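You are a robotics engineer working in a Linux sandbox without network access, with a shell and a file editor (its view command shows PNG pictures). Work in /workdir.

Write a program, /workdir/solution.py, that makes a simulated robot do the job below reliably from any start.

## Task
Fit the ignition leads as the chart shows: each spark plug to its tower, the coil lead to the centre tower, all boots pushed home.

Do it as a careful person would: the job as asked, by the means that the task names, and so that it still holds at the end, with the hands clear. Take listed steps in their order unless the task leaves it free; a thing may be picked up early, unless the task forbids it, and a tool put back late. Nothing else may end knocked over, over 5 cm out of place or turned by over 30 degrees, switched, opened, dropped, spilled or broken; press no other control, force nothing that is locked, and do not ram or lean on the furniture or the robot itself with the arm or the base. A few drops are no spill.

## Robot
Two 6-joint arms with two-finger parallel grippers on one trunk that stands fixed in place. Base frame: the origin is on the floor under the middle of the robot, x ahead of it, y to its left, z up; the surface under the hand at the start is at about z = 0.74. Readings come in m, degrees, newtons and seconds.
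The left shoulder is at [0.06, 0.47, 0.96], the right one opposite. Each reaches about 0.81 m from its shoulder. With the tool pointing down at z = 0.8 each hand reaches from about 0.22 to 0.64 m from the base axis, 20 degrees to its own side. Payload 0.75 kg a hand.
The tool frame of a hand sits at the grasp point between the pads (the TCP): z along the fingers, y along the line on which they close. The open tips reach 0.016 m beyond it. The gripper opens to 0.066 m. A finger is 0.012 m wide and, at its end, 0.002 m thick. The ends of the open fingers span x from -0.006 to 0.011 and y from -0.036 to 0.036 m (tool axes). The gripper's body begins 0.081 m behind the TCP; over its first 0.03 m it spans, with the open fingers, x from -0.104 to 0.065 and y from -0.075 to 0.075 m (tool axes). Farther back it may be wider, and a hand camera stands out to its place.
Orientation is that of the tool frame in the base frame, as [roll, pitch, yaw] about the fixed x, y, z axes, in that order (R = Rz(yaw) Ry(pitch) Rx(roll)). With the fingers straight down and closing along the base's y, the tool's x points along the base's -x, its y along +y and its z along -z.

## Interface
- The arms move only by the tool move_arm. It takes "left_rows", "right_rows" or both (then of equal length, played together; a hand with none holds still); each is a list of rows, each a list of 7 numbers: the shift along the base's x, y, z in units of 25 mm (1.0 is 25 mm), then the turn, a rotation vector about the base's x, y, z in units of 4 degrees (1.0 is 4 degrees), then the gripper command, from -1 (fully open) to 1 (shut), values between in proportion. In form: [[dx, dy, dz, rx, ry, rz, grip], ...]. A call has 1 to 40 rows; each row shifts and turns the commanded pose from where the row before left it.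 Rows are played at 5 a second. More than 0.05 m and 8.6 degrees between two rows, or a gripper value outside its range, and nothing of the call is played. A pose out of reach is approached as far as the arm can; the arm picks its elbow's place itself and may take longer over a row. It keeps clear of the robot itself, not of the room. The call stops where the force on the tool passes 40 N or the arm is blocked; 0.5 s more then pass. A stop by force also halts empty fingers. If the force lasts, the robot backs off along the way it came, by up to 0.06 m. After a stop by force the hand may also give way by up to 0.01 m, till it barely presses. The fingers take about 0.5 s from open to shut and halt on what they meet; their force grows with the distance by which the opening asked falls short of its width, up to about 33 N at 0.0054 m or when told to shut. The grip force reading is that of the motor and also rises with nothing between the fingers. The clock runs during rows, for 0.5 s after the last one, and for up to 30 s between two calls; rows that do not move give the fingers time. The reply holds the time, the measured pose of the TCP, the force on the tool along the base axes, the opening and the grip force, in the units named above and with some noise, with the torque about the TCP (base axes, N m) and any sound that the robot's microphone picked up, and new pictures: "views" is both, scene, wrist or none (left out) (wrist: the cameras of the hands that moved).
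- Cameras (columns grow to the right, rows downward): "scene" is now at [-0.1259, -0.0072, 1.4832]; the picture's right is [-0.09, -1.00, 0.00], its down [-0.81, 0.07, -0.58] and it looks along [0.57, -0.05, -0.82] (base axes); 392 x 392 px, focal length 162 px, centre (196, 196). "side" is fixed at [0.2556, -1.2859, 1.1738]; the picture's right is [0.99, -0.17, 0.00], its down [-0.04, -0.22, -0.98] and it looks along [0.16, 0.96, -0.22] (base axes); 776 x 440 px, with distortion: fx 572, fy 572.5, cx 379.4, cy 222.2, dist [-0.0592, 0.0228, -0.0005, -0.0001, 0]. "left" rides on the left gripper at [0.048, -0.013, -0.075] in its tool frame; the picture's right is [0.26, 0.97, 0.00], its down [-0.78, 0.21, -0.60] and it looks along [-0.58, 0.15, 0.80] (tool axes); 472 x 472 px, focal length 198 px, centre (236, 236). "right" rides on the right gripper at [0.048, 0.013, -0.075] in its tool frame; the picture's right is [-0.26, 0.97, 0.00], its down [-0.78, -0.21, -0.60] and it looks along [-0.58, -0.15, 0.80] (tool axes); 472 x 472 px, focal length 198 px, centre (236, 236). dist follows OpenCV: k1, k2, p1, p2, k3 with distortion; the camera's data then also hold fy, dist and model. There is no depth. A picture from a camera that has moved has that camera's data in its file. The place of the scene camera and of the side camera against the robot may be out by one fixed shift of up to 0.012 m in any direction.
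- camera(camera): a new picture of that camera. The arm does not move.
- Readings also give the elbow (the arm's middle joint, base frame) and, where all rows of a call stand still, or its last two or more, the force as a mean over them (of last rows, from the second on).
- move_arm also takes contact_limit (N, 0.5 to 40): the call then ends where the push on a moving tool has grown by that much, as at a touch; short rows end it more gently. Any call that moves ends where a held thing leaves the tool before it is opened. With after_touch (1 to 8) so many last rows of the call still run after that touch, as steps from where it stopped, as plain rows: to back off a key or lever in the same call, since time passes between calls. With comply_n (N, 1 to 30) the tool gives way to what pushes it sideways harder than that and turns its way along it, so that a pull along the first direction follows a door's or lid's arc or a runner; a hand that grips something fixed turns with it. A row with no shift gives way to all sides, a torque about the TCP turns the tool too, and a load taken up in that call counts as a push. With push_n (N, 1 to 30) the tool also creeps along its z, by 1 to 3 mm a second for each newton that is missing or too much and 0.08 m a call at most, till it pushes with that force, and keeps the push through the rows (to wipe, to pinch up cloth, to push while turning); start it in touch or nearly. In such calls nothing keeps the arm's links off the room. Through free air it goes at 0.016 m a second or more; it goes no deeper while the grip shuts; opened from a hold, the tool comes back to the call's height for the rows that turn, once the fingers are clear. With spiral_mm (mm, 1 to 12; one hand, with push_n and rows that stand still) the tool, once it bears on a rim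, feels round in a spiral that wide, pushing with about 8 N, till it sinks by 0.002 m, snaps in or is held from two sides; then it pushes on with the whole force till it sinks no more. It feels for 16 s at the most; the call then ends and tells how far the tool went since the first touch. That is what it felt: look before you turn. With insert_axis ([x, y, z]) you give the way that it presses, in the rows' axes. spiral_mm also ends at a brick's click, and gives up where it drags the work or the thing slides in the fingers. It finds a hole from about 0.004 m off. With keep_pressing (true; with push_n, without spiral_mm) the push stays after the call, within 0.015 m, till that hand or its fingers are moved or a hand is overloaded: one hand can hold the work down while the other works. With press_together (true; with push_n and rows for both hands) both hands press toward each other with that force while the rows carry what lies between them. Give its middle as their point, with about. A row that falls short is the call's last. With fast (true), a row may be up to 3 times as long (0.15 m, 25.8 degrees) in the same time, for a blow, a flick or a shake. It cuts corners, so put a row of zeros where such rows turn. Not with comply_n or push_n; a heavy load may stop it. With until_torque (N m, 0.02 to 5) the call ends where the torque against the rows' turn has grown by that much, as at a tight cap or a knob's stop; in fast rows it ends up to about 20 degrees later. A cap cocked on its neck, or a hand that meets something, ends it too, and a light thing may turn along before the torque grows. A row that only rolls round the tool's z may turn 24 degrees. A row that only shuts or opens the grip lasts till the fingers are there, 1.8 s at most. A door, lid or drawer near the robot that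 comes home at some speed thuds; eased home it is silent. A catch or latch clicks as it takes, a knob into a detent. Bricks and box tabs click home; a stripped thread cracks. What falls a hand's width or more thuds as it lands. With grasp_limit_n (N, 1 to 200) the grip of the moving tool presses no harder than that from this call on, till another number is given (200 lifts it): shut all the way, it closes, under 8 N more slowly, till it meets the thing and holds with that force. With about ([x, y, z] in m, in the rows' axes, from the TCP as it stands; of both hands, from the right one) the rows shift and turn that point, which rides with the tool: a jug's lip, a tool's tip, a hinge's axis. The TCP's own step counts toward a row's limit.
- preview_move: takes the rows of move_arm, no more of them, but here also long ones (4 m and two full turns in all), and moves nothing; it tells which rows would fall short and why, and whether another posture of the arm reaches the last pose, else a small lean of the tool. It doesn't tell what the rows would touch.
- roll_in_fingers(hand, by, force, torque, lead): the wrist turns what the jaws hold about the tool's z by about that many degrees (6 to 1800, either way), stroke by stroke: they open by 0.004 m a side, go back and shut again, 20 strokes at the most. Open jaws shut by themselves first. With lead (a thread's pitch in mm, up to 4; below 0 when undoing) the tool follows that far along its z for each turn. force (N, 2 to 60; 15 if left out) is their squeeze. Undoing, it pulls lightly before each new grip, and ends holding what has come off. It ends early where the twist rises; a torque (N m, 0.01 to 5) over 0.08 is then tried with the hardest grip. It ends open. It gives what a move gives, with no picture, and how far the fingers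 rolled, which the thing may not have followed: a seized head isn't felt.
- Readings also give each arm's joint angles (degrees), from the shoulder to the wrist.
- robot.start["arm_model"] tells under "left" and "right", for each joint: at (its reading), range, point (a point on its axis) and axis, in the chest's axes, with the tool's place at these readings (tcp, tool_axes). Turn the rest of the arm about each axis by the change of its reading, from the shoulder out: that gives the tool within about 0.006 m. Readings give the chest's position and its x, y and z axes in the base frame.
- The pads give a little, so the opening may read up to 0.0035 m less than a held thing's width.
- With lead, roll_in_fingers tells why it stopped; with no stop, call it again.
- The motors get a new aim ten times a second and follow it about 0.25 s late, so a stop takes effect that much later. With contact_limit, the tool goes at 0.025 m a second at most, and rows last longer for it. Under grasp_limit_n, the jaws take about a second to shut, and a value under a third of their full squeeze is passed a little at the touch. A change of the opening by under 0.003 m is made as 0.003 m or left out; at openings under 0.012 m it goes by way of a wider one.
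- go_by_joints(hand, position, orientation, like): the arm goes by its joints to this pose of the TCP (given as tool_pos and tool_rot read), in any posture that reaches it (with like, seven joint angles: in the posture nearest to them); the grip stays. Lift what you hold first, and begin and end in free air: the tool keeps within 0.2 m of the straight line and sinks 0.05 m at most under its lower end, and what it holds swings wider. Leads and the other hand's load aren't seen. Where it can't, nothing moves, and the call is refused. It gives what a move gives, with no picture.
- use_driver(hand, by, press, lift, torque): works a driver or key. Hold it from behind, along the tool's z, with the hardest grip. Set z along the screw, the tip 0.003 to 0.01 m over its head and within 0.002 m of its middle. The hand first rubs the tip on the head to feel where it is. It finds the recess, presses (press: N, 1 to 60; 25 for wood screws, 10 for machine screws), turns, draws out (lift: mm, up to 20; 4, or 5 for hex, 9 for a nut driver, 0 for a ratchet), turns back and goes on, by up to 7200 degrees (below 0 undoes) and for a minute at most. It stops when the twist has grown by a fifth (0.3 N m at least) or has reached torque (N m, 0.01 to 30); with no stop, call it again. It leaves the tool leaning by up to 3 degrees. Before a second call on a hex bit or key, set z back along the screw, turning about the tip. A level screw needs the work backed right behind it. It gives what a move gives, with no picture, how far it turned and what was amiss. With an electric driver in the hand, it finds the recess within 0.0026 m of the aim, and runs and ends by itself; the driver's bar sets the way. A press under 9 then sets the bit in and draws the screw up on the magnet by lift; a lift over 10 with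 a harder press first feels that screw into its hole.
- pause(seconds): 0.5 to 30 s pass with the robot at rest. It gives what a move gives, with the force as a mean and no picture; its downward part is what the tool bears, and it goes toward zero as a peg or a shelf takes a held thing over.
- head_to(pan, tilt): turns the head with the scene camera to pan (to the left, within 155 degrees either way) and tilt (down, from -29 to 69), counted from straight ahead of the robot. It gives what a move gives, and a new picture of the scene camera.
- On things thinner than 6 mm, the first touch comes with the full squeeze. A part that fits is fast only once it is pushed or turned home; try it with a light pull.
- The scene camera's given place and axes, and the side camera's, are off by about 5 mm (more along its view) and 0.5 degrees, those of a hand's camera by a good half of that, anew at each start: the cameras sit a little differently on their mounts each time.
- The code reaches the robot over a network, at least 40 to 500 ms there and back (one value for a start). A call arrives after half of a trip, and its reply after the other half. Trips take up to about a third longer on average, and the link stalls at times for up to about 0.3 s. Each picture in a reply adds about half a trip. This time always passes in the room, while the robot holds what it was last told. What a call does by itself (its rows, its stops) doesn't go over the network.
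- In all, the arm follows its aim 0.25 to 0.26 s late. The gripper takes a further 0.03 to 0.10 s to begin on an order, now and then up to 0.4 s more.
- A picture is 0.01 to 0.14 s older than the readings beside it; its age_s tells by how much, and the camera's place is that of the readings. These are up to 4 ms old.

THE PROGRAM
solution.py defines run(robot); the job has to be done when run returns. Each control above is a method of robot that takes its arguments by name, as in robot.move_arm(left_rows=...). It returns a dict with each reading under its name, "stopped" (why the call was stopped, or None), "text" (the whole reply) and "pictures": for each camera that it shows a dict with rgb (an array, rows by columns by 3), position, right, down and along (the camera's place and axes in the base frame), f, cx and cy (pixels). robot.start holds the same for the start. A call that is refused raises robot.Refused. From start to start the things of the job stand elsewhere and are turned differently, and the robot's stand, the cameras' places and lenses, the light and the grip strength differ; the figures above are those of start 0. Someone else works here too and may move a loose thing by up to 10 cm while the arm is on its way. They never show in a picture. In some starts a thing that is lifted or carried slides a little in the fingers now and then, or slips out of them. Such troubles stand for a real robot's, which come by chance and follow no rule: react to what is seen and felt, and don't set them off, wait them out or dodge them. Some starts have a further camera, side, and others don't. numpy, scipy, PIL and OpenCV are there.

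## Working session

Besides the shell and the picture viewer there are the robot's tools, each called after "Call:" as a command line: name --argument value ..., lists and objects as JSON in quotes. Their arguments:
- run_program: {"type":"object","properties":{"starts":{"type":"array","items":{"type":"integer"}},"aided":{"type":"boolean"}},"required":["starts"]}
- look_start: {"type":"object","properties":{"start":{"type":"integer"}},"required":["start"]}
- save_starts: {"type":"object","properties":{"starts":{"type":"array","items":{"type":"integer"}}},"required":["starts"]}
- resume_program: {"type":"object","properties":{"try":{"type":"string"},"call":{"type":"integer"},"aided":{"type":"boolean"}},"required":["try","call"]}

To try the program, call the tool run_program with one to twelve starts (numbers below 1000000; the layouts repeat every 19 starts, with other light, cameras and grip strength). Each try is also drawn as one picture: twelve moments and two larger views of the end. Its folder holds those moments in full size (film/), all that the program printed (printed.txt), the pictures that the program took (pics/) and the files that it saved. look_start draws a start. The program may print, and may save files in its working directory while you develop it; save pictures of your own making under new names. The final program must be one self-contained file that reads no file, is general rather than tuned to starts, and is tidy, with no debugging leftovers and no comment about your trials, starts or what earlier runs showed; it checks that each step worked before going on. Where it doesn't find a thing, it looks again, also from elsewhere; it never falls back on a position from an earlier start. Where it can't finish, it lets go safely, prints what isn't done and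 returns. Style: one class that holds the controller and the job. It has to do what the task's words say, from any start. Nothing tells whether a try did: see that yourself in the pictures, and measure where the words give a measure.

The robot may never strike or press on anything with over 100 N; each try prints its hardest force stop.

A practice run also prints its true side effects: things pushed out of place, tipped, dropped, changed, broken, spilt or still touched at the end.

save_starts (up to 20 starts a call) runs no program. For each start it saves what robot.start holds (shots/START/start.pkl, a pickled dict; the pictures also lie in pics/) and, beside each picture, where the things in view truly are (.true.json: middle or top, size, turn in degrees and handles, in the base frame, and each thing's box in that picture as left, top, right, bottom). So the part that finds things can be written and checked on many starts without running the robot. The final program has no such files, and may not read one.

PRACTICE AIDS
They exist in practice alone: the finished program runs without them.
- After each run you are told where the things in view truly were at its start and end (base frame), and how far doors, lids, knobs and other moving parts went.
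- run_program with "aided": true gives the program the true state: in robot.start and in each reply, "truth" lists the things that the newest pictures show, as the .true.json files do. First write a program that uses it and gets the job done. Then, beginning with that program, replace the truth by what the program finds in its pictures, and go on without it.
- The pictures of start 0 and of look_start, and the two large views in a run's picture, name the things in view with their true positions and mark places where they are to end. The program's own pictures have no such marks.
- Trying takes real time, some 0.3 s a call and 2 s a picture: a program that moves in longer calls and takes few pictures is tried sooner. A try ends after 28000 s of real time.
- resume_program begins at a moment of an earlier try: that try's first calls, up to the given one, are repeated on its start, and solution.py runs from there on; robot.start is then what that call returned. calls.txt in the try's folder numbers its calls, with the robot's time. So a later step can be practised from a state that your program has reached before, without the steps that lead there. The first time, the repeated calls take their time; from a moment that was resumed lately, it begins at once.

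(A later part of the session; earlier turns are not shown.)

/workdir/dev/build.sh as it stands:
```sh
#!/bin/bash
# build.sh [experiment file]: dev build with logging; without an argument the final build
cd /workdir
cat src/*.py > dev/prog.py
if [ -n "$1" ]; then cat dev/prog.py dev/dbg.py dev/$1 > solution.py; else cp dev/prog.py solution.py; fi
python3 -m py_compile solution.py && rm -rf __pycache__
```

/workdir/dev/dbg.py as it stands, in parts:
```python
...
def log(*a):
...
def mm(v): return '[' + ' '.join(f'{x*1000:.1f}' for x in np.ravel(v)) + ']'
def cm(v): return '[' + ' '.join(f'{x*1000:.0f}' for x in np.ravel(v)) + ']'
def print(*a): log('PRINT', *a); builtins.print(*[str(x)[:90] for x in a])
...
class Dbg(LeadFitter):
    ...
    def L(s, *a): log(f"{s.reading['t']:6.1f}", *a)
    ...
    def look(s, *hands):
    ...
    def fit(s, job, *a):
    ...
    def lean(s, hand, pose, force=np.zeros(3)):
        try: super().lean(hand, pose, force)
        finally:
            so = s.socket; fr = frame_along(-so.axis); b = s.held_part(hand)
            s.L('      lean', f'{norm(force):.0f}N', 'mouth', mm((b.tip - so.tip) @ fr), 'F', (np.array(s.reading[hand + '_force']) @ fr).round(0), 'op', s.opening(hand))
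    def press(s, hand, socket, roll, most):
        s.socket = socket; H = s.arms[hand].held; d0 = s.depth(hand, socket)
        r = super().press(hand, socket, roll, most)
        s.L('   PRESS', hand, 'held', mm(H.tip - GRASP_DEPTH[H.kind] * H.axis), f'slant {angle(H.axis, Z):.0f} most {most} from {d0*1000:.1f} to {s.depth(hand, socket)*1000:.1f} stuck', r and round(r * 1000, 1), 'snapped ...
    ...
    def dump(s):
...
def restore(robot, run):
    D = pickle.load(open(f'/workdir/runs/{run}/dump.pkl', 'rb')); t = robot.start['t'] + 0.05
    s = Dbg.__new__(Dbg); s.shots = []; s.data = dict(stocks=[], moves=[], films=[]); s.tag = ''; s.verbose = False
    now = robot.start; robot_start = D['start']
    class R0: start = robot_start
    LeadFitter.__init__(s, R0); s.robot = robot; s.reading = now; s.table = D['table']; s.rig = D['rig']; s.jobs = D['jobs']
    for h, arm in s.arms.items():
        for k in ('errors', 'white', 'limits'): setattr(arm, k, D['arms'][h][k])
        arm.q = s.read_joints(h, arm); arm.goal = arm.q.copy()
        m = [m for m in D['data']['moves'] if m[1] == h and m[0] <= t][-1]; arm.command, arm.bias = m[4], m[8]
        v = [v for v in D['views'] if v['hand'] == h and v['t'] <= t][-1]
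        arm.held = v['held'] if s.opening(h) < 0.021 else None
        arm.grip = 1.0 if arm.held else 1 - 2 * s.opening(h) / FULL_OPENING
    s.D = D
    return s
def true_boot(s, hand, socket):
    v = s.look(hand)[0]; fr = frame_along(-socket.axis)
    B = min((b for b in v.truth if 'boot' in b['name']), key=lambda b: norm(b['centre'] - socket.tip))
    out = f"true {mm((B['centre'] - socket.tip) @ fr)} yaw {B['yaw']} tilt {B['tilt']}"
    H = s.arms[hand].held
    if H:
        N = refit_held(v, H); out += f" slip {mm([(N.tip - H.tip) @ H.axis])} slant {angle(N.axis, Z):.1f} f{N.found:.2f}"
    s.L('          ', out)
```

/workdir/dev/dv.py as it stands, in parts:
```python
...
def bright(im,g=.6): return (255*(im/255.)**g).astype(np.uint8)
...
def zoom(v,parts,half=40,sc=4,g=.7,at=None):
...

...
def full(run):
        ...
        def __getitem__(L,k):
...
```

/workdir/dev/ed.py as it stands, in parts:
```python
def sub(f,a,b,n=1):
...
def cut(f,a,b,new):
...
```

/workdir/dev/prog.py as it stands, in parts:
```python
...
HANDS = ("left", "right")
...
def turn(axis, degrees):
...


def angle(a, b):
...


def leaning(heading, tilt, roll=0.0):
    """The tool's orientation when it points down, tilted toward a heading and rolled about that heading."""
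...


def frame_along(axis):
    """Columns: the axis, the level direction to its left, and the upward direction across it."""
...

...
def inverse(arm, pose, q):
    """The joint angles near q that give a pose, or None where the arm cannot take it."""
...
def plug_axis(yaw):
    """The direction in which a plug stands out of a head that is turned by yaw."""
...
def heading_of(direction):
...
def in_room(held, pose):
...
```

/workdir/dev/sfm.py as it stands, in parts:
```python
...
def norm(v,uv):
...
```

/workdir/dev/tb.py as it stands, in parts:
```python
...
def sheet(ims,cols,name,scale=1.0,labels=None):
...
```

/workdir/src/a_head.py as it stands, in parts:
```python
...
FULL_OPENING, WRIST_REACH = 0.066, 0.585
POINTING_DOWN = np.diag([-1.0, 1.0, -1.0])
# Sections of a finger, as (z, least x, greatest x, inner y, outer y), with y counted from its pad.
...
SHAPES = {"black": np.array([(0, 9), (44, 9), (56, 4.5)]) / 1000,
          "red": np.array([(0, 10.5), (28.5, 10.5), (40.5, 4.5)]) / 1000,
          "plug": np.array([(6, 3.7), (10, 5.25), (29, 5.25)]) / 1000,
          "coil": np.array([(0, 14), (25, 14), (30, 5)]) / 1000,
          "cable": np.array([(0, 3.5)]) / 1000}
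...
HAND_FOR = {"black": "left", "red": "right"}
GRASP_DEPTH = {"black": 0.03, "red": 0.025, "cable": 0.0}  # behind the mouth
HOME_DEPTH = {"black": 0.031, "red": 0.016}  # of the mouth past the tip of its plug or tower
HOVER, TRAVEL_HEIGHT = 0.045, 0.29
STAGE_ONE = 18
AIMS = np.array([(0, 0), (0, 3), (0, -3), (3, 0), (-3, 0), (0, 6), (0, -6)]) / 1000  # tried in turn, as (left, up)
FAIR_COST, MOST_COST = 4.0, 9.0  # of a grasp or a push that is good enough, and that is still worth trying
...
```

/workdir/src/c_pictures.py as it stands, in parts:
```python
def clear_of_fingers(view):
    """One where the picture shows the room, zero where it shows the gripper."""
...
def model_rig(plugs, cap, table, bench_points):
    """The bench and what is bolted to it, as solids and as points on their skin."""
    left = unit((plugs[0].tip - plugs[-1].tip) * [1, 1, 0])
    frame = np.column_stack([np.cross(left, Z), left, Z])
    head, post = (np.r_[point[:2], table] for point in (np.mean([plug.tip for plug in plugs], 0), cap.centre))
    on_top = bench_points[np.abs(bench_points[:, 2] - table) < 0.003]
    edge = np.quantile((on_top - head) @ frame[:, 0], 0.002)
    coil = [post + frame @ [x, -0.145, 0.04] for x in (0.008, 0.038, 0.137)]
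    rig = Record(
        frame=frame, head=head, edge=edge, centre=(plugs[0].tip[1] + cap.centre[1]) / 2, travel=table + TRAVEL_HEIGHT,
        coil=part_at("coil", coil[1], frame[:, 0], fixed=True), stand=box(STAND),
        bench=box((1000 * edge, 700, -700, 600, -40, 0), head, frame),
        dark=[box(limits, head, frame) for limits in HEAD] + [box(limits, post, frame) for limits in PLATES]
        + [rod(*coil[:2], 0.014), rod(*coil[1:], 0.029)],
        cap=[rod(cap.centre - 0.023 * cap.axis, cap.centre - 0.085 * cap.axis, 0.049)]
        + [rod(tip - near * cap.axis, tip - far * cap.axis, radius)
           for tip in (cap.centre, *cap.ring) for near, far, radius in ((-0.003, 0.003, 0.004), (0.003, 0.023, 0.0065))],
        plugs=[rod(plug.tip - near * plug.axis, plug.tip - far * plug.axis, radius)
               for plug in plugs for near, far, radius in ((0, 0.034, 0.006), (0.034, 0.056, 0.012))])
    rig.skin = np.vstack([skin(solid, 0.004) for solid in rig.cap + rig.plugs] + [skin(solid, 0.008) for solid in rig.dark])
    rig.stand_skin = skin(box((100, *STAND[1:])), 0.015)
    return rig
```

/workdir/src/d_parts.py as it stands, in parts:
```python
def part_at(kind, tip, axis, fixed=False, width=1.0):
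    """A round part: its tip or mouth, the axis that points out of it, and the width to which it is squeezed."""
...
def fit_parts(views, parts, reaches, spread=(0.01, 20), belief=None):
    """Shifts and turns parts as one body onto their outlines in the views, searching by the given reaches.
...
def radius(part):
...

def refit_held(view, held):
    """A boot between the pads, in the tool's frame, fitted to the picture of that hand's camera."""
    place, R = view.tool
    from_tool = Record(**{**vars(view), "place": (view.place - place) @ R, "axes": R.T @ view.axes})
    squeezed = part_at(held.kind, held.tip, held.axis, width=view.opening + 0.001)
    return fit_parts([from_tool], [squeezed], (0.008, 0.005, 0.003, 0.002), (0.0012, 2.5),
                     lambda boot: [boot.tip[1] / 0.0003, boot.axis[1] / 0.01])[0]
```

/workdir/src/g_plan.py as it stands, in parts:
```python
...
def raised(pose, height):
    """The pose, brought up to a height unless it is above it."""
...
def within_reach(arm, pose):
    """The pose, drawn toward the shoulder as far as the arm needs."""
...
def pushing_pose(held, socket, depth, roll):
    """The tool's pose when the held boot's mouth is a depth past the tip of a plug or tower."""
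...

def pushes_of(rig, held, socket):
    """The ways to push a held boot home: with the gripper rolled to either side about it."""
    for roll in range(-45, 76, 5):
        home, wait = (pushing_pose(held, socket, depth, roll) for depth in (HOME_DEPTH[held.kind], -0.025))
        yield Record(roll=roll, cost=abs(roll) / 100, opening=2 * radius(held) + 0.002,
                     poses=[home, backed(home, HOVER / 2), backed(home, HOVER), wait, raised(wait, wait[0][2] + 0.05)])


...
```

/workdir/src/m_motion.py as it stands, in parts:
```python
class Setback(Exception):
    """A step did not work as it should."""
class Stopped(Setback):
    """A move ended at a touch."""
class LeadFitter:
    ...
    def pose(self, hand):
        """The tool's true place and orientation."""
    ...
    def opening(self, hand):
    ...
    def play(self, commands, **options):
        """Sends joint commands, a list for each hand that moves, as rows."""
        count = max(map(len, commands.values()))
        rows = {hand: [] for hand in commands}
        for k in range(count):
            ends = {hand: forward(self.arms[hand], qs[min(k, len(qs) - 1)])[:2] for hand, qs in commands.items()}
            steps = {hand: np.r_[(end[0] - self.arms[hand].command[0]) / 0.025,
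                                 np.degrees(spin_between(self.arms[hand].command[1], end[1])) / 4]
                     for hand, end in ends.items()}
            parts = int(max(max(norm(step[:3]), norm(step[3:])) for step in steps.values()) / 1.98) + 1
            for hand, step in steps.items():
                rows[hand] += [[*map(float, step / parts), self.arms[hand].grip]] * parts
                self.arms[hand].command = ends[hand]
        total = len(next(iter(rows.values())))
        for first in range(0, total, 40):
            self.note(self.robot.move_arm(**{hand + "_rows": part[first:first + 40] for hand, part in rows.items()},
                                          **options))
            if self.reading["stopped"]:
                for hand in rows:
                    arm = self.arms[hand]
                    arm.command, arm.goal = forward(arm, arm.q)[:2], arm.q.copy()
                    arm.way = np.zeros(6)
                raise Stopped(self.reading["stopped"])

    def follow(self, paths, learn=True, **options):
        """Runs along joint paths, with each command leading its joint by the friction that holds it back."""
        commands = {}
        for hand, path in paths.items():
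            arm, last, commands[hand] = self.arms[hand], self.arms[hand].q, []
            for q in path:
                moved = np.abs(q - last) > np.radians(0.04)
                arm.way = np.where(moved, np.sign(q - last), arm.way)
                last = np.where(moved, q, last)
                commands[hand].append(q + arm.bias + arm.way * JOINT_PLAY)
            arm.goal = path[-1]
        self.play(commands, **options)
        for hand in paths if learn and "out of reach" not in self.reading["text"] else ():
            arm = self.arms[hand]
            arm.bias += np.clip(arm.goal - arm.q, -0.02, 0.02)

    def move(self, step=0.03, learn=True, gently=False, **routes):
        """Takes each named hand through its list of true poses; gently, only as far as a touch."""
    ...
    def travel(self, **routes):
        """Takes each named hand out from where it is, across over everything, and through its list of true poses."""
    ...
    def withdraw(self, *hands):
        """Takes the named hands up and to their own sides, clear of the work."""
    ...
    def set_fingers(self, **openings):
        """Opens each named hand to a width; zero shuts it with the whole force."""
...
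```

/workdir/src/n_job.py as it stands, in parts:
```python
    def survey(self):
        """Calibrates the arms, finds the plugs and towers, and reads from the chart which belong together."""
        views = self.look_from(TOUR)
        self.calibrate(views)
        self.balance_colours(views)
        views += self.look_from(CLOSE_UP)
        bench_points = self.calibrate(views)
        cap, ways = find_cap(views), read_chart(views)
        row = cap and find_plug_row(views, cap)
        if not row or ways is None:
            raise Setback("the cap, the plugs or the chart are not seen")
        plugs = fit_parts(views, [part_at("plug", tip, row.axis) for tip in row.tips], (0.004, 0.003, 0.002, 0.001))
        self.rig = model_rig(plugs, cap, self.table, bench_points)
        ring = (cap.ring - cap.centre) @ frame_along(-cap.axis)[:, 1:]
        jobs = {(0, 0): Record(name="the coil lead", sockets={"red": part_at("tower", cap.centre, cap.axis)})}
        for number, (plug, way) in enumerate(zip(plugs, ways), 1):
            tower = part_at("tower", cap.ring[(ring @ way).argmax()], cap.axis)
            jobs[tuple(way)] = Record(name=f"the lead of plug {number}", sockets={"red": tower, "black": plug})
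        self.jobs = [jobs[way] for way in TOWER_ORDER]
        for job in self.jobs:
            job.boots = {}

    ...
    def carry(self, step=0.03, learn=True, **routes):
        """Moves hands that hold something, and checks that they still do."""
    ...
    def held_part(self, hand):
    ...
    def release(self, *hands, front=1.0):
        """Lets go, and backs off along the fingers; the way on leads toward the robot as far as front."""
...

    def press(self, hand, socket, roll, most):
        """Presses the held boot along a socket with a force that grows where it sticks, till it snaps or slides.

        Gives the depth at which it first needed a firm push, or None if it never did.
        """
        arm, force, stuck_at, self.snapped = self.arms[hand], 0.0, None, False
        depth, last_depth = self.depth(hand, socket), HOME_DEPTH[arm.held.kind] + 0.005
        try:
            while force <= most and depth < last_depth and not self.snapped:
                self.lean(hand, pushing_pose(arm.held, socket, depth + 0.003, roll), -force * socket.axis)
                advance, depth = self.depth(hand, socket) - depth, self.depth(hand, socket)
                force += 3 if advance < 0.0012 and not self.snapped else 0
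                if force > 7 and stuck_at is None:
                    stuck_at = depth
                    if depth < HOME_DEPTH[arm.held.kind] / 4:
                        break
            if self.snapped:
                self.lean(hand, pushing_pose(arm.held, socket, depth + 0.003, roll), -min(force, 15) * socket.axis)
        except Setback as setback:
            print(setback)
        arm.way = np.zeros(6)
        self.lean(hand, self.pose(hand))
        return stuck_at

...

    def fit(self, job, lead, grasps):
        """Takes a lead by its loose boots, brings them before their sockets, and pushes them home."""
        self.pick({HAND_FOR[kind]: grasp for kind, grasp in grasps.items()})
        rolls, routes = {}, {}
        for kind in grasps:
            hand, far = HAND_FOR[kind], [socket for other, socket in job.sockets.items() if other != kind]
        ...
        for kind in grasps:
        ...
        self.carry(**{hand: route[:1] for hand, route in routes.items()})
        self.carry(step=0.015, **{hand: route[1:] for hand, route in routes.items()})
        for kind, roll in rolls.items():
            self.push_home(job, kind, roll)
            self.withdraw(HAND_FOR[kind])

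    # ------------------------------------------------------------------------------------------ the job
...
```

```bash
cd /workdir && awk '$1+0>=512 && $1+0<=552' runs/011_start4/log.txt | tr -s ' ' | cut -c1-260 | head -24; grep -h "hand on" runs/011_start4/printed.txt | head -2; grep -h "PRESS\|did not\|slid" runs/010_*/log.txt | tr -s ' '| cut -c1-120 | head -24
```

```text
 512.4 STOCK 5 cpu 9s views 114 - 125
 512.4 plan r[404 -259 750]h-84e-8s0.96 2.1
 512.4 plan b[450 283 749]h88e-1s0.95 None
 512.4 DRAG b[450 283 749]h88e-1s0.95 -> [315 269 750]
 512.4 PICK left b[450 283 749]h88e-1s0.95 cost 1.4 slant 120 head 88 roll 0 front 0.261
 529.4 [reply] None ["left hand out of reach, approached as far as the arm can: row 35 (row 35: the arm would meet the robot's body; short by 0.004 m and 0.0 degrees)"]
 533.3 [reply] None ["left hand out of reach, approached as far as the arm can: row 2 (row 2: the arm would meet the robot's body; short by 0.039 m and 1.0 degrees)"]
 533.3 pick l at [213 317 805] err [-238.4 19.0 23.4] [ 5.7 5.5 -3.5] F [ 5. -2. -3.] op 0.031
 534.1 [reply] None ["left hand out of reach, approached as far as the arm can: row 1 (row 1: the arm would meet the robot's body; short by 0.045 m and 2.0 degrees)"]
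 534.1 pick l at [213 317 805] err [-238.1 26.3 35.4] [ 5.7 5.3 -3.5] F [ 5. -1. -2.] op 0.031
 534.9 [reply] None ["left hand out of reach, approached as far as the arm can: row 1 (row 1: the arm would meet the robot's body; short by 0.046 m and 2.0 degrees)"]
 534.9 pick l at [212 317 805] err [-238.0 33.5 47.3] [ 5.7 5.4 -3.5] F [ 4. -1. -2.] op 0.031
 536.3 held left [3.6 -0.0 36.9] slant 114 0.0
 539.6 [reply] None ["left hand out of reach, approached as far as the arm can: row 1 (row 1: the arm would meet the robot's body; short by 0.051 m and 1.0 degrees)"]
 539.6 release l at [209 318 804] err [-8.5 -18.2 -41.3] [-0.1 0.1 0.1] F [ 4. -1. -2.] op 0.025
 540.4 [reply] None ["left hand out of reach, approached as far as the arm can: row 1 (row 1: the arm would meet the robot's body; short by 0.022 m and 1.0 degrees)"]
 541.3 [reply] None ["left hand out of reach, approached as far as the arm can: row 1 (row 1: the arm would meet the robot's body; short by 0.019 m and 8.0 degrees)"]
 544.4 [reply] stopped in row 4 (left hand): the force on the tool passed its limit at 48 N (the readings are from after the stop) (hand on the robot's body); the commanded pose is now the measured one ["stopped in row 4 (left hand): the force on the tool pass
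 545.5 [reply] stopped in row 3 (left hand): the force on the tool passed its limit at 49 N (the readings are from after the stop) (hand on the robot's body); the commanded pose is now the measured one ["stopped in row 3 (left hand): the force on the tool pass
 546.7 [reply] stopped in row 3 (left hand): the force on the tool passed its limit at 48 N (the readings are from after the stop) (hand on the robot's body); the commanded pose is now the measured one ["stopped in row 3 (left hand): the force on the tool pass
 547.4 [reply] stopped in row 1 (left hand): the arm was blocked (arm near the robot's body); the commanded pose is now the measured one ["stopped in row 1 (left hand): the arm was blocked (arm near the robot's body); the commanded pose is now the measured one
 153.3 PRESS right held [0.0 0.2 5.8] slant 51 most 18 from -8.6 to 12.2 stuck 11.2 snapped False
 167.5 PRESS right held [-13.0 -0.1 20.9] slant 51 most 30 from 4.6 to 12.2 stuck 7.4 snapped True
 195.0 PRESS left held [2.6 -0.3 12.7] slant 77 most 18 from -5.3 to 31.4 stuck 19.1 snapped True
 113.9 PRESS right held [3.5 0.1 7.3] slant 55 most 18 from -6.7 to 10.8 stuck 6.4 snapped True
 172.6 PRESS left held [3.3 -0.4 10.3] slant 61 most 18 from -6.1 to -0.3 stuck -0.2 snapped False
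 193.4 PRESS left held [3.4 -1.2 11.2] slant 66 most 18 from -6.9 to 21.7 stuck 19.6 snapped False
 211.2 PRESS left held [-25.2 0.8 20.8] slant 66 most 30 from 22.8 to 29.9 stuck 23.2 snapped True
 285.5 PRESS right held [3.3 0.1 9.9] slant 55 most 18 from -5.3 to 14.8 stuck None snapped True
 315.1 PRESS left held [3.2 -0.4 8.7] slant 61 most 18 from -6.3 to 29.8 stuck 22.5 snapped True
 388.2 PRESS right held [5.3 0.1 8.3] slant 72 most 18 from -6.5 to 7.0 stuck 4.8 snapped False
 401.8 PRESS right held [-16.5 -0.1 14.2] slant 72 most 30 from 8.1 to 11.8 stuck 8.4 snapped True
 429.9 PRESS left held [2.6 -0.8 9.0] slant 75 most 18 from -6.9 to 20.9 stuck 15.0 snapped False
 449.0 PRESS left held [-26.9 0.3 16.1] slant 75 most 30 from 24.0 to 31.4 stuck 24.3 snapped True
 546.5 PRESS right held [4.4 -0.0 8.4] slant 55 most 18 from -5.6 to 13.7 stuck 8.4 snapped True
```

```bash
cd /workdir
python3 - <<'E'
import sys; sys.path.insert(0,'dev')
from ed import *
sub('src/m_motion.py','''            if self.reading["stopped"]:
''','''            if self.reading["stopped"] or "out of reach" in self.reading["text"]:
''')
sub('src/m_motion.py','raise Stopped(self.reading["stopped"])','raise Stopped(self.reading["stopped"] or "a hand fell short of its aim")')
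sub('src/m_motion.py','''paths if learn and "out of reach" not in self.reading["text"] else ()''','paths if learn else ()')
cut('src/d_parts.py','def refit_held',None,'''def refit_held(views, tool, held, slides=(0,), swings=(0,)):
    """A boot between the pads, in the tool's frame, fitted to pictures; it may have slid along or swung in them."""
    place, R = tool
    views = [Record(**{**vars(view), "place": (view.place - place) @ R, "axes": R.T @ view.axes,
                       "free": clear_of_fingers(view)}) for view in views]
    grip = held.tip + ((PAD - held.tip) @ held.axis) * held.axis

    def belief(boot):
        return [boot.tip[1] / 0.0003, boot.axis[1] / 0.01, np.cross(grip - boot.tip, boot.axis)[1] / 0.001]

    boots = []
    for slide, swing in product(slides, swings):
        axis = turn(Y, swing) @ held.axis
        guess = part_at(held.kind, grip + ((held.tip - grip) @ held.axis + slide) * axis, axis, width=held.width)
        boots.append(fit_parts(views, [guess], (0.005, 0.003, 0.002), (0.002, 4), belief)[0])
    return max(boots, key=lambda boot: boot.found - 3 * norm(boot.tip - held.tip))
''')
sub('src/a_head.py','POINTING_DOWN = ','PAD = np.array([0.003, 0, 0.01])  # where the pads bear on a boot, in the tool\'s frame\nPOINTING_DOWN = ')
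sub('src/a_head.py','STAGE_ONE = 18\n','MOST_PUSH = 30  # newtons\n')
sub('src/n_job.py','''plugs = fit_parts(views, [part_at("plug", tip, row.axis) for tip in row.tips], (0.004, 0.003, 0.002, 0.001))
''','''plugs = fit_parts(views, [part_at("plug", tip, row.axis) for tip in row.tips], (0.004, 0.003, 0.002, 0.001),
                          belief=lambda plug, *_: [(plug.axis[2] - row.axis[2]) / 0.0005])
''')
cut('src/n_job.py','    def press(self','    def fit(self','''    def sight(self, hand, widely=False):
        """Finds anew how a hand holds its boot; the red one is squat, so the left hand's camera must see it as well."""
        arm = self.arms[hand]
        arm.held.width = self.opening(hand) + 0.001
        search = (np.arange(-2, 3) * 0.006, (-15, 0, 15)) if widely else ()
        seen = refit_held(self.look(*{hand, "left"}), self.pose(hand), arm.held, *search)
        arm.held = seen if seen.found > 0.25 else arm.held

    def press(self, hand, socket, aim, roll):
        """Presses the held boot along a socket, harder where it sticks, till it has snapped on and goes no farther.

        Once it is part of the way on, the boot itself shows where the socket is. Tells whether it has come so far.
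        """
        arm, force, self.snapped, threaded = self.arms[hand], 0.0, False, False
        home, depth = HOME_DEPTH[arm.held.kind], self.depth(hand, socket)
        with suppress(Stopped):
            while not self.snapped and depth < home + 0.005 and force <= (MOST_PUSH if threaded else 6):
                self.lean(hand, pushing_pose(arm.held, aim, depth + 0.003, roll), -force * socket.axis)
                if self.depth(hand, socket) < depth + 0.0012 and not self.snapped:
                    force += 3
                    if depth > home / 4:
                        self.sight(hand)
                        aim = through(socket, self.held_part(hand))
                        threaded = norm(aim.tip - socket.tip) < 0.005
                depth = self.depth(hand, socket)
            for force in (18, 21, 24) if self.snapped else ():
                self.lean(hand, pushing_pose(arm.held, aim, self.depth(hand, socket) + 0.003, roll), -force * socket.axis)
        arm.way = np.zeros(6)
        self.lean(hand, self.pose(hand))
        return threaded

    def grip_from_behind(self, hand, socket, roll):
        """Lets go of a boot that is part of the way on, and takes it by its tapered end, where it cannot slide."""
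        arm, depth = self.arms[hand], self.depth(hand, socket)
        behind = part_at(arm.held.kind, PAD + SHAPES[arm.held.kind][-1, 0] * arm.held.axis, arm.held.axis)
        self.set_fingers(**{hand: 2 * radius(behind) + 0.005})
        for short in (0.008, 0.004, 0):
            self.move(step=0.01, **{hand: [pushing_pose(behind, socket, depth - short, roll)]})
        arm.held = behind
        self.set_fingers(**{hand: 0})

    def push_home(self, job, kind, roll):
        """Pushes the held boot onto its socket till it snaps; where it meets the rim, it aims a little aside."""
        hand, socket = HAND_FOR[kind], job.sockets[kind]
        arm = self.arms[hand]
        for aside in AIMS:
            self.sight(hand, widely=True)
            aim = part_at(socket.kind, socket.tip + frame_along(-socket.axis)[:, 1:] @ aside, socket.axis)
            for depth in (-0.025, -0.017, -0.011, -0.006):
                self.carry(step=0.012, **{hand: [pushing_pose(arm.held, aim, depth, roll)]})
            if self.press(hand, socket, aim, roll) or self.snapped:
                break
            waiting = pushing_pose(arm.held, aim, -0.025, roll)
            self.carry(step=0.01, **{hand: [waiting, raised(waiting, waiting[0][2] + 0.05)]})
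        else:
            raise Setback(f"the {kind} boot of {job.name} does not go on")
        if not self.snapped:
            self.grip_from_behind(hand, socket, roll)
            self.press(hand, socket, socket, roll)
        if self.snapped:
            job.boots[kind] = part_at(kind, socket.tip - HOME_DEPTH[kind] * socket.axis, -socket.axis, fixed=True)
        self.release(hand)

    def watch_cap(self):
        """Takes the empty left hand to where its camera sees from the side what the right one holds over the cap."""
        self.arms["left"].grip = -1.0
        place = np.r_[self.rig.post[:2] + [-0.105, 0.165], self.table + 0.215]
        self.travel(left=[within_reach(self.arms["left"], (place, leaning(-60, 33)))])

''')
sub('src/n_job.py','''        self.carry(step=0.015, **{hand: route[1:] for hand, route in routes.items()})
        for kind, roll in rolls.items():
            self.push_home(job, kind, roll)
            self.withdraw(HAND_FOR[kind])
''','''        if "black" in rolls:
            self.push_home(job, "black", rolls["black"])
        if "red" in rolls:
            self.watch_cap()
            self.push_home(job, "red", rolls["red"])
''')
sub('src/c_pictures.py','frame=frame, head=head, edge=edge, centre=(plugs[0].tip[1] + cap.centre[1]) / 2, travel=table + TRAVEL_HEIGHT,','frame=frame, head=head, post=post, edge=edge, centre=(plugs[0].tip[1] + cap.centre[1]) / 2,')
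sub('src/g_plan.py','def pushes_of','''def through(socket, boot):
    """The socket, shifted sideways into the middle of that length of a boot which is on it."""
    inside = boot.tip - (socket.tip - boot.tip) @ socket.axis / 2 * boot.axis
    return part_at(socket.kind, inside + (socket.tip - inside) @ socket.axis * socket.axis, socket.axis)


def pushes_of''')
# debugging subclass
cut('dev/dbg.py','    def press(s','    def tug','''    def press(s, hand, socket, aim, roll):
        s.socket = socket; H = s.arms[hand].held; d0 = s.depth(hand, socket); s.forces = []
        r = super().press(hand, socket, aim, roll)
        s.L('   PRESS', hand, f'from {d0*1000:.0f} to {s.depth(hand, socket)*1000:.1f} on', r, 'snapped', s.snapped, ' '.join(s.forces)); return r
    def sight(s, hand, widely=False):
        H = s.arms[hand].held; tag = s.tag; s.tag = 'sight' + 'W' * widely
        super().sight(hand, widely); s.tag = tag; N = s.arms[hand].held
        T = [b for b in s.reading.get('truth') or [] if 'boot' in b['name']]; b = s.held_part(hand); c = b.tip - SHAPES[b.kind][-1, 0] / 2 * b.axis
        if T:
            B = min(T, key=lambda t: norm(t['centre'] - c)); tr = f"true {cm((B['centre'] - c) @ frame_along(b.axis))} tilt {B['tilt'] - angle(b.axis, -Z):.0f}"
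        s.L('   SIGHT' if widely else '      sight', hand[0], mm((N.tip - GRASP_DEPTH[N.kind] * N.axis)[::2]), f'slant {angle(N.axis, Z):.0f} moved', mm(((N.tip - H.tip) @ frame_along(H.axis))[::2]), f"f{getattr(N, 'found', 0):.2f}" + 'OLD' * (N is H), tr if T else '')
''')
sub('dev/dbg.py',"            s.L('      lean'","""            f = f'{norm(force):.0f}'
            if norm(force) > 5 and not (s.forces and s.forces[-1].endswith(':' + f)) and not (s.snapped and s.forces and s.forces[-1] == '!'): s.forces.append(f'{(b.tip - so.tip) @ fr[:, 0] * 1000:.0f}:{f}')
            if s.snapped and '!' not in s.forces: s.forces.append('!')
            s.L('      lean'""")
sub('dev/dbg.py',"s.rig = D['rig']; s.jobs = D['jobs']","""s.rig = D['rig']; s.jobs = D['jobs']; s.forces = []
    s.rig.post = np.r_[s.jobs[3].sockets['red'].tip[:2], s.table]""")
sub('dev/dbg.py',"N = refit_held(v, H)","N = refit_held([v], v.tool, H)")
E
grep -n "rig.travel" src/*.py; grep -n "PUSH" runs/011_start5/log.txt | head -2; grep -E " 16[3-5]\.[0-9]" runs/011_start5/calls.txt; grep -n "fit " runs/011_start5/log.txt | head -12 | cut -c1-100
```

```text
54: 163.9 PUSH red -15
80 163.9 s move_arm
81 164.0 s camera
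82 165.0 s move_arm
```

```bash
cd /workdir && cat > dev/x5.py <<'E'
RUN='011_start5'
def run(robot):
    s = restore(robot, RUN)
    try: experiment(s)
    except Exception: log(traceback.format_exc()); builtins.print(traceback.format_exc()[-400:])
    finally: s.dump()
def experiment(s):
    job = s.jobs[0]; job.boots = {}
    p = job.sockets['black']; ax = plug_axis(heading_of(-p.axis)); job.sockets['black'] = part_at('plug', p.tip - 0.018 * p.axis + 0.018 * ax, ax)
    rolls = {k: min(range(-45, 76, 5), key=lambda r: norm(pushing_pose(s.arms[h].held, job.sockets[k], -0.025, r)[1] - s.pose(h)[1])) for k, h in HAND_FOR.items()}
    s.L(s.robot.preview_move(left_rows=[[0,0,4,0,0,0,1.0],[-9,3,0,0,0,0,1.0],[0,0,-6,0,0,0,1.0],[5,0,0,0,0,0,1.0]]))
    s.L(s.robot.preview_move(left_rows=[[0,0,4,0,0,0,1.0]]))
    s.carry(right=[raised(s.pose('right'), s.pose('right')[0][2] + 0.05)])
    s.push_home(job, 'black', rolls['black'])
    s.watch_cap()
    s.push_home(job, 'red', rolls['red'])
    s.withdraw(*HANDS)
E
dev/build.sh x5.py
```

```text
(no output)
```

Call:
resume_program --try "011_start5" --call 81 --aided true

```text
start 5: the program ran to its end; ended at 210 s after 46 calls; force stops 0; side effects: ig lead b is still touched; picture: runs/015_start5/film.png
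truly, at the start (base frame, m): plug lead middle [0.318, 0.085, 0.745]; plug boot middle [0.326, 0.355, 0.749], turned -2.0 degrees; tower boot middle [0.31, -0.177, 0.75], turned 178.0 degrees; plug lead middle [0.355, -0.017, 0.745]; plug boot middle [0.358, 0.253, 0.749], turned -1.0 degrees; tower boot middle [0.351, -0.279, 0.75], turned 179.0 degrees; plug lead middle [0.434, 0.059, 0.747]; plug boot middle [0.448, 0.322, 0.749], turned 7.0 degrees; tower boot middle [0.339, -0.179, 0.751], turned 153.0 degrees; plug lead middle [0.456, -0.034, 0.745]; plug boot middle [0.42, 0.234, 0.75], turned -162.0 degrees; tower boot middle [0.473, -0.295, 0.751], turned 17.0 degrees; coil lead middle [0.423, -0.4, 0.753]; tower boot middle [0.32, -0.364, 0.75], turned 96.0 degrees
truly, at the end (base frame, m): plug lead middle [0.318, 0.085, 0.745]; plug boot middle [0.326, 0.355, 0.749], turned -2.0 degrees; tower boot middle [0.309, -0.177, 0.75], turned 178.0 degrees; plug lead middle [0.351, -0.015, 0.745]; plug boot middle [0.358, 0.255, 0.749], turned -1.0 degrees; tower boot middle [0.35, -0.277, 0.75], turned -177.0 degrees; plug lead middle [0.384, 0.006, 0.881]; plug boot middle [0.457, 0.21, 0.817], turned -138.0 degrees; tower boot middle [0.459, -0.197, 0.872], turned -134.0 degrees; plug lead middle [0.421, -0.039, 0.745]; plug boot middle [0.422, 0.229, 0.75], turned -164.0 degrees; tower boot middle [0.38, -0.297, 0.751], turned 4.0 degrees; coil lead middle [0.423, -0.4, 0.753]; tower boot middle [0.32, -0.364, 0.75], turned 96.0 degrees; firing order chart middle [0.786, -0.283, 0.873], turned -105.0 degrees
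^^^^^^^^^^^^^^^^^^^^^^^^^^
  File "solution.py", line 1093, in move
    paths = {hand: self.joint_path(hand, poses, step) for hand, poses in routes.items()}
                   ~~~~~~~~~~~~~~~^^^^^^^^^^^^^^^^^^^
  File "solution.py", line 1046, in joint_path
    raise Setback(f"the {hand} hand cannot reach {np.round(pose[0], 2)}")
<run_path>.Setback: the right hand cannot reach [ 0.47 -0.19  0.88]
```

```bash
cd /workdir && head -2 runs/015_start5/log.txt | cut -c1-700;  tail -n +3 runs/015_start5/log.txt | grep -v "lean\| at \[" | tr -s ' ' | cut -c1-150
```

```text
 164.0 {'stopped': None, 'text': "left hand would fall short: row 3 (row 3: the arm would meet the robot's body; short by 0.056 m and 0.0 degrees; another posture of the arm reaches the last pose)", 'left hand would fall short': "row 3 (row 3: the arm would meet the robot's body; short by 0.056 m and 0.0 degrees; another posture of the arm reaches the last pose)", 'truth': [{'name': 'plug lead', 'centre': [0.318, 0.085, 0.745], 'corners': [[0.31, -0.159, 0.75], [0.31, -0.159, 0.75], [0.326, 0.329, 0.748], [0.326, 0.329, 0.748]], 'top_z': 0.75}, {'name': 'plug boot', 'centre': [0.326, 0.355, 0.749], 'size': [0.019, 0.019, 0.056], 'yaw': -2.0, 'tilt': 90, 'foot_top_z': [0.736, 0.761]}, {'name'
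 164.0 {'stopped': None, 'text': 'every row is in reach', 'every row is in reach': '', 'truth': [{'name': 'plug lead', 'centre': [0.318, 0.085, 0.745], 'corners': [[0.31, -0.159, 0.75], [0.31, -0.159, 0.75], [0.326, 0.329, 0.748], [0.326, 0.329, 0.748]], 'top_z': 0.75}, {'name': 'plug boot', 'centre': [0.326, 0.355, 0.749], 'size': [0.019, 0.019, 0.056], 'yaw': -2.0, 'tilt': 90, 'foot_top_z': [0.736, 0.761]}, {'name': 'tower boot', 'centre': [0.309, -0.177, 0.75], 'size': [0.022, 0.022, 0.04], 'yaw': 178.0, 'tilt': 90, 'foot_top_z': [0.736, 0.764]}, {'name': 'plug lead', 'centre': [0.351, -0.015, 0.745], 'corners': [[0.349, -0.259, 0.75], [0.349, -0.259, 0.75], [0.358, 0.229, 0.748], [0.358,
 165.6 PUSH black 0
 166.7 SIGHT l [1.4 9.7] slant 76 moved [0.7 -3.4] f0.63 true [-1 1 -0] tilt -5
 177.8 sight l [1.6 9.4] slant 75 moved [-0.3 0.6] f0.49 true [-1 0 -1] tilt -4
 180.5 sight l [1.8 9.0] slant 75 moved [-0.3 -0.3] f0.61 true [-0 1 -1] tilt -3
 184.1 sight l [1.8 8.7] slant 75 moved [-0.1 -0.2] f0.69 true [-0 1 -2] tilt -2
 185.9 sight l [1.9 8.5] slant 75 moved [-0.2 -0.3] f0.65 true [-1 1 -2] tilt -3
 187.8 sight l [2.4 8.2] slant 75 moved [-0.6 -0.4] f0.62 true [-0 1 -2] tilt -3
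 189.6 sight l [2.2 8.0] slant 76 moved [0.2 -0.7] f0.69 true [-0 1 -2] tilt -3
 192.3 [reply] None ['heard: snap']
 195.8 PRESS left from -4 to 31.6 on True snapped True 20:6 22:9 23:12 24:15 26:18 !
 205.4 PUSH red -15
 206.5 SIGHT r [-1.1 11.2] slant 73 moved [2.6 -11.5] f0.61 true [-2 -1 -2] tilt -0
Traceback (most recent call last):
 File "solution.py", line 1686, in run
 try: experiment(s)
 ~~~~~~~~~~^^^
 File "solution.py", line 1698, in experiment
 s.push_home(job, 'red', rolls['red'])
 ~~~~~~~~~~~^^^^^^^^^^^^^^^^^^^^^^^^^^
 File "solution.py", line 1624, in push_home
 try: Dbg.staged('push_home', True)(s, job, kind, roll)
 ~~~~~~~~~~~~~~~~~~~~~~~~~~~~~^^^^^^^^^^^^^^^^^^^^
 File "solution.py", line 1599, in f
 try: return getattr(LeadFitter, name)(s, *a, **k)
 ~~~~~~~~~~~~~~~~~~~~~~~~~^^^^^^^^^^^^
 File "solution.py", line 1442, in push_home
 self.carry(step=0.012, **{hand: [pushing_pose(arm.held, aim, depth, roll)]})
 ~~~~~~~~~~^^^^^^^^^^^^^^^^^^^^^^^^^^^^^^^^^^^^^^^^^^^^^^^^^^^^^^^^^^^^^^^^^^
 File "solution.py", line 1326, in carry
 self.move(step=step, learn=learn, **routes)
 ~~~~~~~~~^^^^^^^^^^^^^^^^^^^^^^^^^^^^^^^^^^
 File "solution.py", line 1093, in move
 paths = {hand: self.joint_path(hand, poses, step) for hand, poses in routes.items()}
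 ~~~~~~~~~~~~~~~^^^^^^^^^^^^^^^^^^^
 File "solution.py", line 1046, in joint_path
 raise Setback(f"the {hand} hand cannot reach {np.round(pose[0], 2)}")
<run_path>.Setback: the right hand cannot reach [ 0.47 -0.19 0.88]
```

```bash
cd /workdir && cat > dev/t.py <<'E'
from dv import *
s,V=full('015_start5'); W=[V[k] for k in range(len(V)) if list.__getitem__(V,k).tag=='sightW']
r=[v for v in W if v.hand=='right'][0]; l=[v for v in W if v.hand=='left' and v.t==r.t][0]
t=time.time(); N=refit_held([r,l],r.tool,r.held,np.arange(-2,3)*.006,(-15,0,15)); print(time.time()-t)
P=[in_room(r.held,r.tool),in_room(N,r.tool)]
sheet([bright(l.rgb,.8),zoom(l,P,half=40,sc=5.9),zoom(r,P,half=80,sc=2.95)],3,'a')
E
python3 dev/t.py
```

```text
0.26012134552001953
```

View /workdir/v/a.png

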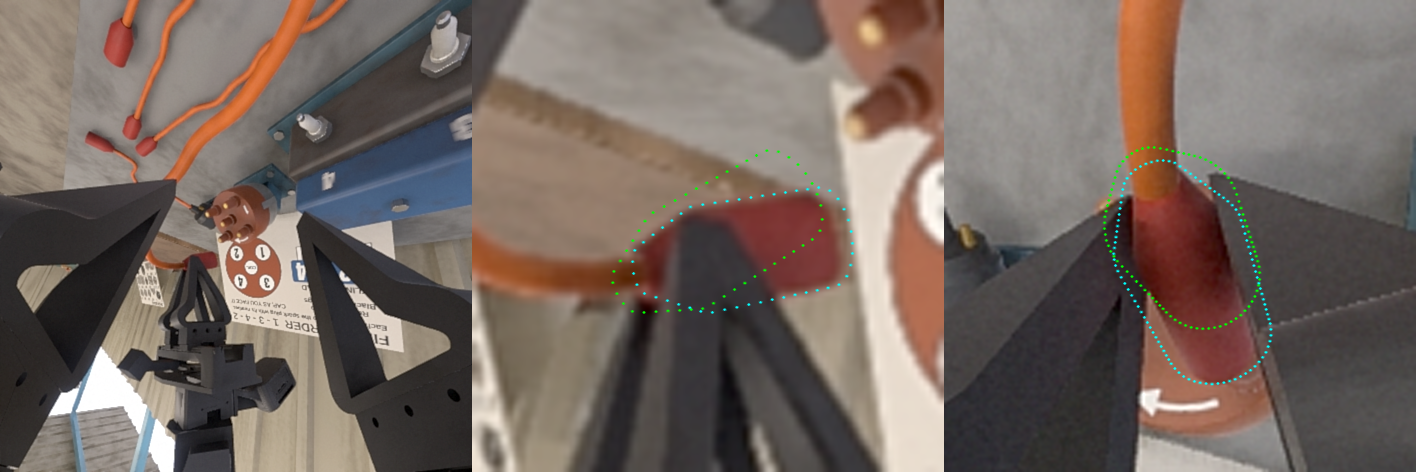

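```bash
cd /workdir && grep " pick \|PICK\|  held" runs/011_start4/log.txt | awk '($1+0>=254 && $1+0<=330) || ($1+0>=820 && $1+0<=846) || $1+0<89' | tr -s ' ' | cut -c1-120; grep " pick \|PICK\|  held\|TUG" runs/011_start5/log.txt | awk '$1+0>110 && $1+0<160' | tr -s ' ' | cut -c1-120
```

```text
 63.7 PICK right r[396 -170 752]h-90e3s0.95 cost 3.0 slant 55 head -90 roll 8 front 0.390
 63.7 PICK left b[435 372 749]h82e-1s0.96 cost 0.6 slant 60 head 82 roll 0 front 0.430
 85.0 pick r at [390 -139 778] err [-0.7 -1.5 -7.8] [-1.2 -0.1 -0.2] F [ 6. 8. -3.] op 0.0341
 85.0 pick l at [432 349 783] err [0.7 2.0 -1.2] [ 0.8 -0.7 0. ] F [-5. 2. 2.] op 0.031
 86.3 pick r at [393 -147 771] err [0.2 -1.3 -3.1] [-0.3 0.1 -0.2] F [ 5. 8. -2.] op 0.0341
 86.3 pick l at [432 355 772] err [0.4 1.2 -0.3] [ 0.4 -0.2 0.1] F [ 1. -2. 2.] op 0.031
 87.5 pick r at [395 -154 765] err [-0.1 -0.1 1.8] [0.2 0.1 0.4] F [ 5. 6. -3.] op 0.0341
 87.5 pick l at [433 361 760] err [-0.1 -0.1 -0.3] [-0. -0.1 -0. ] F [ 2. -1. 2.] op 0.031
 88.7 held right [4.1 0.0 12.0] slant 55 0.013
 88.7 held left [2.8 -0.0 9.8] slant 60 0.017
 254.9 PICK right r[462 -128 752]h-84e-2s0.72 cost 3.5 slant 75 head -85 roll 16 front 0.307
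 254.9 PICK left b[355 404 749]h99e1s0.92 cost 0.7 slant 60 head 99 roll 0 front 0.307
 276.1 pick r at [444 -116 780] err [-4.8 -1.5 -11.4] [-1.3 -1.3 2.2] F [-1. 0. 3.] op 0.0341
 276.1 pick l at [361 382 785] err [3.5 3.0 -0.0] [ 1.3 -1.4 0.1] F [ 2. -1. 2.] op 0.031
 277.5 pick r at [450 -124 771] err [-3.4 -7.1 -6.8] [-1.2 -0.2 1.4] F [-6. -2. 1.] op 0.0341
 277.5 pick l at [358 389 774] err [1.3 2.2 1.1] [ 0.6 -0.3 0.2] F [-0. -2. 2.] op 0.031
 303.8 PICK right r[462 -128 752]h-84e-2s0.95 cost 4.1 slant 79 head -73 roll 16 front 0.304
 303.8 PICK left b[355 404 748]h97e-2s0.95 cost 0.8 slant 65 head 97 roll 0 front 0.304
 325.8 pick r at [446 -115 790] err [-1.6 1.9 -1.9] [-1.3 -1.5 2.9] F [-1. 1. 2.] op 0.037
 325.8 pick l at [359 389 785] err [1.2 7.1 -0.6] [ 1.4 -0.4 -0.6] F [-5. 3. 1.] op 0.031
 327.1 pick r at [451 -122 777] err [-1.2 -3.8 -1.7] [-1.3 -0.7 1.3] F [-6. -4. 1.] op 0.037
 327.1 pick l at [359 388 774] err [2.1 -0.1 0.6] [ 0.7 -0.2 -1. ] F [ 0. -1. 3.] op 0.031
 328.2 pick r at [457 -117 769] err [-0.6 2.9 4.2] [-0.3 -0.6 0.9] F [-9. -2. 8.] op 0.037
 328.2 pick l at [355 394 762] err [-0.5 -0.1 1.0] [-0.2 -0.3 0.1] F [ 2. -2. 3.] op 0.031
 329.4 held right [1.4 0.0 16.6] slant 78 0.012
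 329.4 held left [3.7 0.0 11.8] slant 65 0.017
 820.6 PICK right r[362 -278 751]h-91e2s0.83 cost 1.4 slant 55 head -91 roll 0 front 0.245
 820.6 PICK left b[353 266 749]h91e-0s0.94 cost 3.0 slant 60 head 91 roll 0 front 0.245
 841.5 pick r at [364 -251 783] err [1.8 -2.4 -0.9] [-0.2 0.4 -0.3] F [ 5. 5. -3.] op 0.0341
 841.5 pick l at [355 243 782] err [2.4 1.7 -2.3] [ 0.1 -0.4 0.1] F [-4. -6. 4.] op 0.0302
 843.2 pick r at [363 -257 772] err [0.8 -0.8 -0.0] [0.2 0.2 0.5] F [0. 2. 1.] op 0.0341
 843.2 pick l at [354 248 773] err [1.0 -0.5 0.8] [ 0.2 -0. -0.1] F [-2. -6. 3.] op 0.0305
 844.4 pick r at [361 -264 762] err [-1.0 -0.3 1.4] [-0. -0.1 -0.2] F [2. 2. 2.] op 0.0341
 844.4 pick l at [354 254 763] err [1.1 -2.1 2.6] [-0.4 -0.4 -0.3] F [-1. -9. 7.] op 0.0305
 845.6 held right [4.1 0.0 9.4] slant 55 0.0132
 845.6 held left [2.9 0.0 14.9] slant 60 0.017
 123.9 PICK right r[339 -184 753]h-120e-1s0.85 cost 4.8 slant 54 head -108 roll -8 front 0.359
 123.9 PICK left b[451 328 750]h97e-0s0.95 cost 0.5 slant 70 head 97 roll 0 front 0.454
 145.6 pick r at [353 -162 776] err [-2.4 -4.3 -11.4] [-1.4 1.4 0.1] F [ 6. 7. -3.] op 0.0367
 145.6 pick l at [452 316 782] err [-0.3 6.7 -5.2] [ 1.7 -0.3 0.5] F [-5. 3. 3.] op 0.0311
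 146.8 pick r at [348 -165 770] err [-3.4 -1.2 -5.7] [-0.5 0.4 -0.1] F [ 5. 6. -4.] op 0.0367
 146.8 pick l at [454 315 776] err [1.9 1.1 1.0] [ 0.7 -0.9 0. ] F [ 2. -2. 1.] op 0.0311
 148.1 pick r at [348 -171 764] err [-0.2 -0.2 0.1] [ 0.1 -0.2 -0. ] F [ 6. 7. -3.] op 0.0367
 148.1 pick l at [450 319 761] err [-0.7 -0.5 -0.7] [ 0.1 0.2 -0.1] F [ 1. -2. 2.] op 0.0311
 149.4 held right [4.0 0.0 11.3] slant 54 0.0128
 149.4 held left [2.3 0.0 9.6] slant 70 0.0172
 155.0 TUG 444 -> 484 [-3. -2. 1.] [ 6. 9. -3.]
```

```bash
cd /workdir && cat > dev/t.py <<'E'
from dv import *
for run in ('011_start4','011_start0'):
  s,V=full(run)
  for h in HANDS:
    M=[m for m in s.data['moves'] if m[1]==h]; A=s.arms[h]
    B=np.degrees([m[8] for m in M]); print(run,h,len(M),'bias mean',B.mean(0).round(2),'sd',B.std(0).round(2))
s,V=full('011_start4'); A=s.arms['right']
for m in s.data['moves']:
    if m[1]=='right' and (60<m[0]<89 or 250<m[0]<279 or 325<m[0]<329):
        qc=inverse(Record(**{**vars(A),'limits':A.ranges*2}),m[4],m[3])
        print(f'{m[0]:.1f} {m[2][:6]:6}', np.degrees(m[3]).round(1), 'cmd-q',np.degrees(qc-m[3]).round(1),'bias',np.degrees(m[8]).round(1))
E
python3 dev/t.py
```

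```text
011_start4 left 200 bias mean [ 0.27 -0.63  0.69 -0.79 -0.87  0.41] sd [0.63 0.95 1.18 1.2  0.8  0.81]
011_start4 right 198 bias mean [ 0.16 -0.77  0.39 -0.45 -0.62  0.34] sd [0.45 0.8  0.87 0.9  0.92 0.97]
011_start0 left 137 bias mean [-0.03  0.07 -0.18  0.04 -0.46  0.02] sd [0.58 0.63 1.18 0.95 0.99 0.84]
011_start0 right 154 bias mean [-0.01 -0.47 -0.47 -0.11 -0.03  0.25] sd [0.37 0.62 0.55 0.61 0.55 0.51]
60.2 take_s [ 77.3   2.4 123.2 -33.   50.5  91.1] cmd-q [ 0.3  1.2  0.3 -0.3 -0.5  0.6] bias [ 0.2  0.1 -0.2 -0.2 -0.3  0.5]
62.9 take_s [ 52.1 -33.2 153.2 -18.1  39.4  48.4] cmd-q [ 0.3  0.5  1.1 -0.8 -1.5  1.2] bias [ 0.5  1.2  0.6 -1.  -1.3  1.3]
81.9 travel [ 55.   58.9  57.8 -22.7  98.4 157.3] cmd-q [-0.4  0.3  0.1  0.9 -1.2  0.4] bias [-0.3  0.1 -0.3  0.2 -0.9  0.3]
85.0 pick   [ 53.3  55.1  64.1 -21.   91.6 157.3] cmd-q [-0.6 -2.4  0.8  0.8 -1.7 -0.4] bias [-0.5 -1.1  0.4  0.7 -1.4 -0.3]
86.3 pick   [ 52.4  54.3  66.7 -20.9  88.9 157.3] cmd-q [-0.5 -2.7  1.   0.8 -1.8 -0.5] bias [-0.4 -1.6  0.6  0.7 -1.5 -0.3]
87.5 pick   [ 51.8  53.7  69.3 -21.2  86.3 157.3] cmd-q [-0.5 -2.2  0.6  0.6 -1.5  0.2] bias [-0.4 -1.6  0.6  0.7 -1.5 -0.3]
251.5 take_s [ 77.    1.4 123.1 -31.   49.3  87.6] cmd-q [ 1.4  1.1  1.8 -3.7 -1.4  4.1] bias [ 1.3 -0.3  1.4 -2.8 -1.2  1.3]
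254.2 take_s [ 51.8 -33.  153.4 -17.5  40.2  45.4] cmd-q [ 1.7 -0.1  2.4 -4.1 -3.3  5. ] bias [ 1.8  0.8  2.  -4.  -2.3  2.5]
272.9 travel [ 50.2  43.6  79.2 -22.3  61.1 153.5] cmd-q [-0.2  2.1 -3.1  0.2  1.4 -0.4] bias [ 0.7  1.   0.8 -2.8 -1.2  1.3]
276.1 pick   [ 48.1  44.8  78.8 -20.9  58.2 150.8] cmd-q [-0.3  1.7 -1.9  0.1  0.9  0.1] bias [-0.2  0.6 -0.3 -1.7 -0.1  0.2]
277.5 pick   [ 46.7  45.7  78.6 -20.   57.7 149.9] cmd-q [-0.4  2.  -3.1 -0.1  1.6  0.1] bias [-0.3  0.9 -1.5 -0.5  1.1  0.2]
325.8 pick   [ 47.7  41.4  83.5 -22.1  52.2 139.8] cmd-q [-0.   1.3 -0.3 -0.2  0.3  0.8] bias [ 0.1  0.2  0.2 -1.9  0.6  0.9]
327.1 pick   [ 46.6  43.   83.1 -21.7  51.6 140.3] cmd-q [-0.3  1.6 -1.4  0.1  0.7  0.8] bias [-0.2  0.5 -0.9 -0.7  1.   0.7]
328.2 pick   [ 46.3  44.7  81.2 -21.   51.  140.2] cmd-q [-0.8  1.9 -1.3  0.2  0.5  0.6] bias [-0.2  0.5 -0.9 -0.7  1.   0.7]
```

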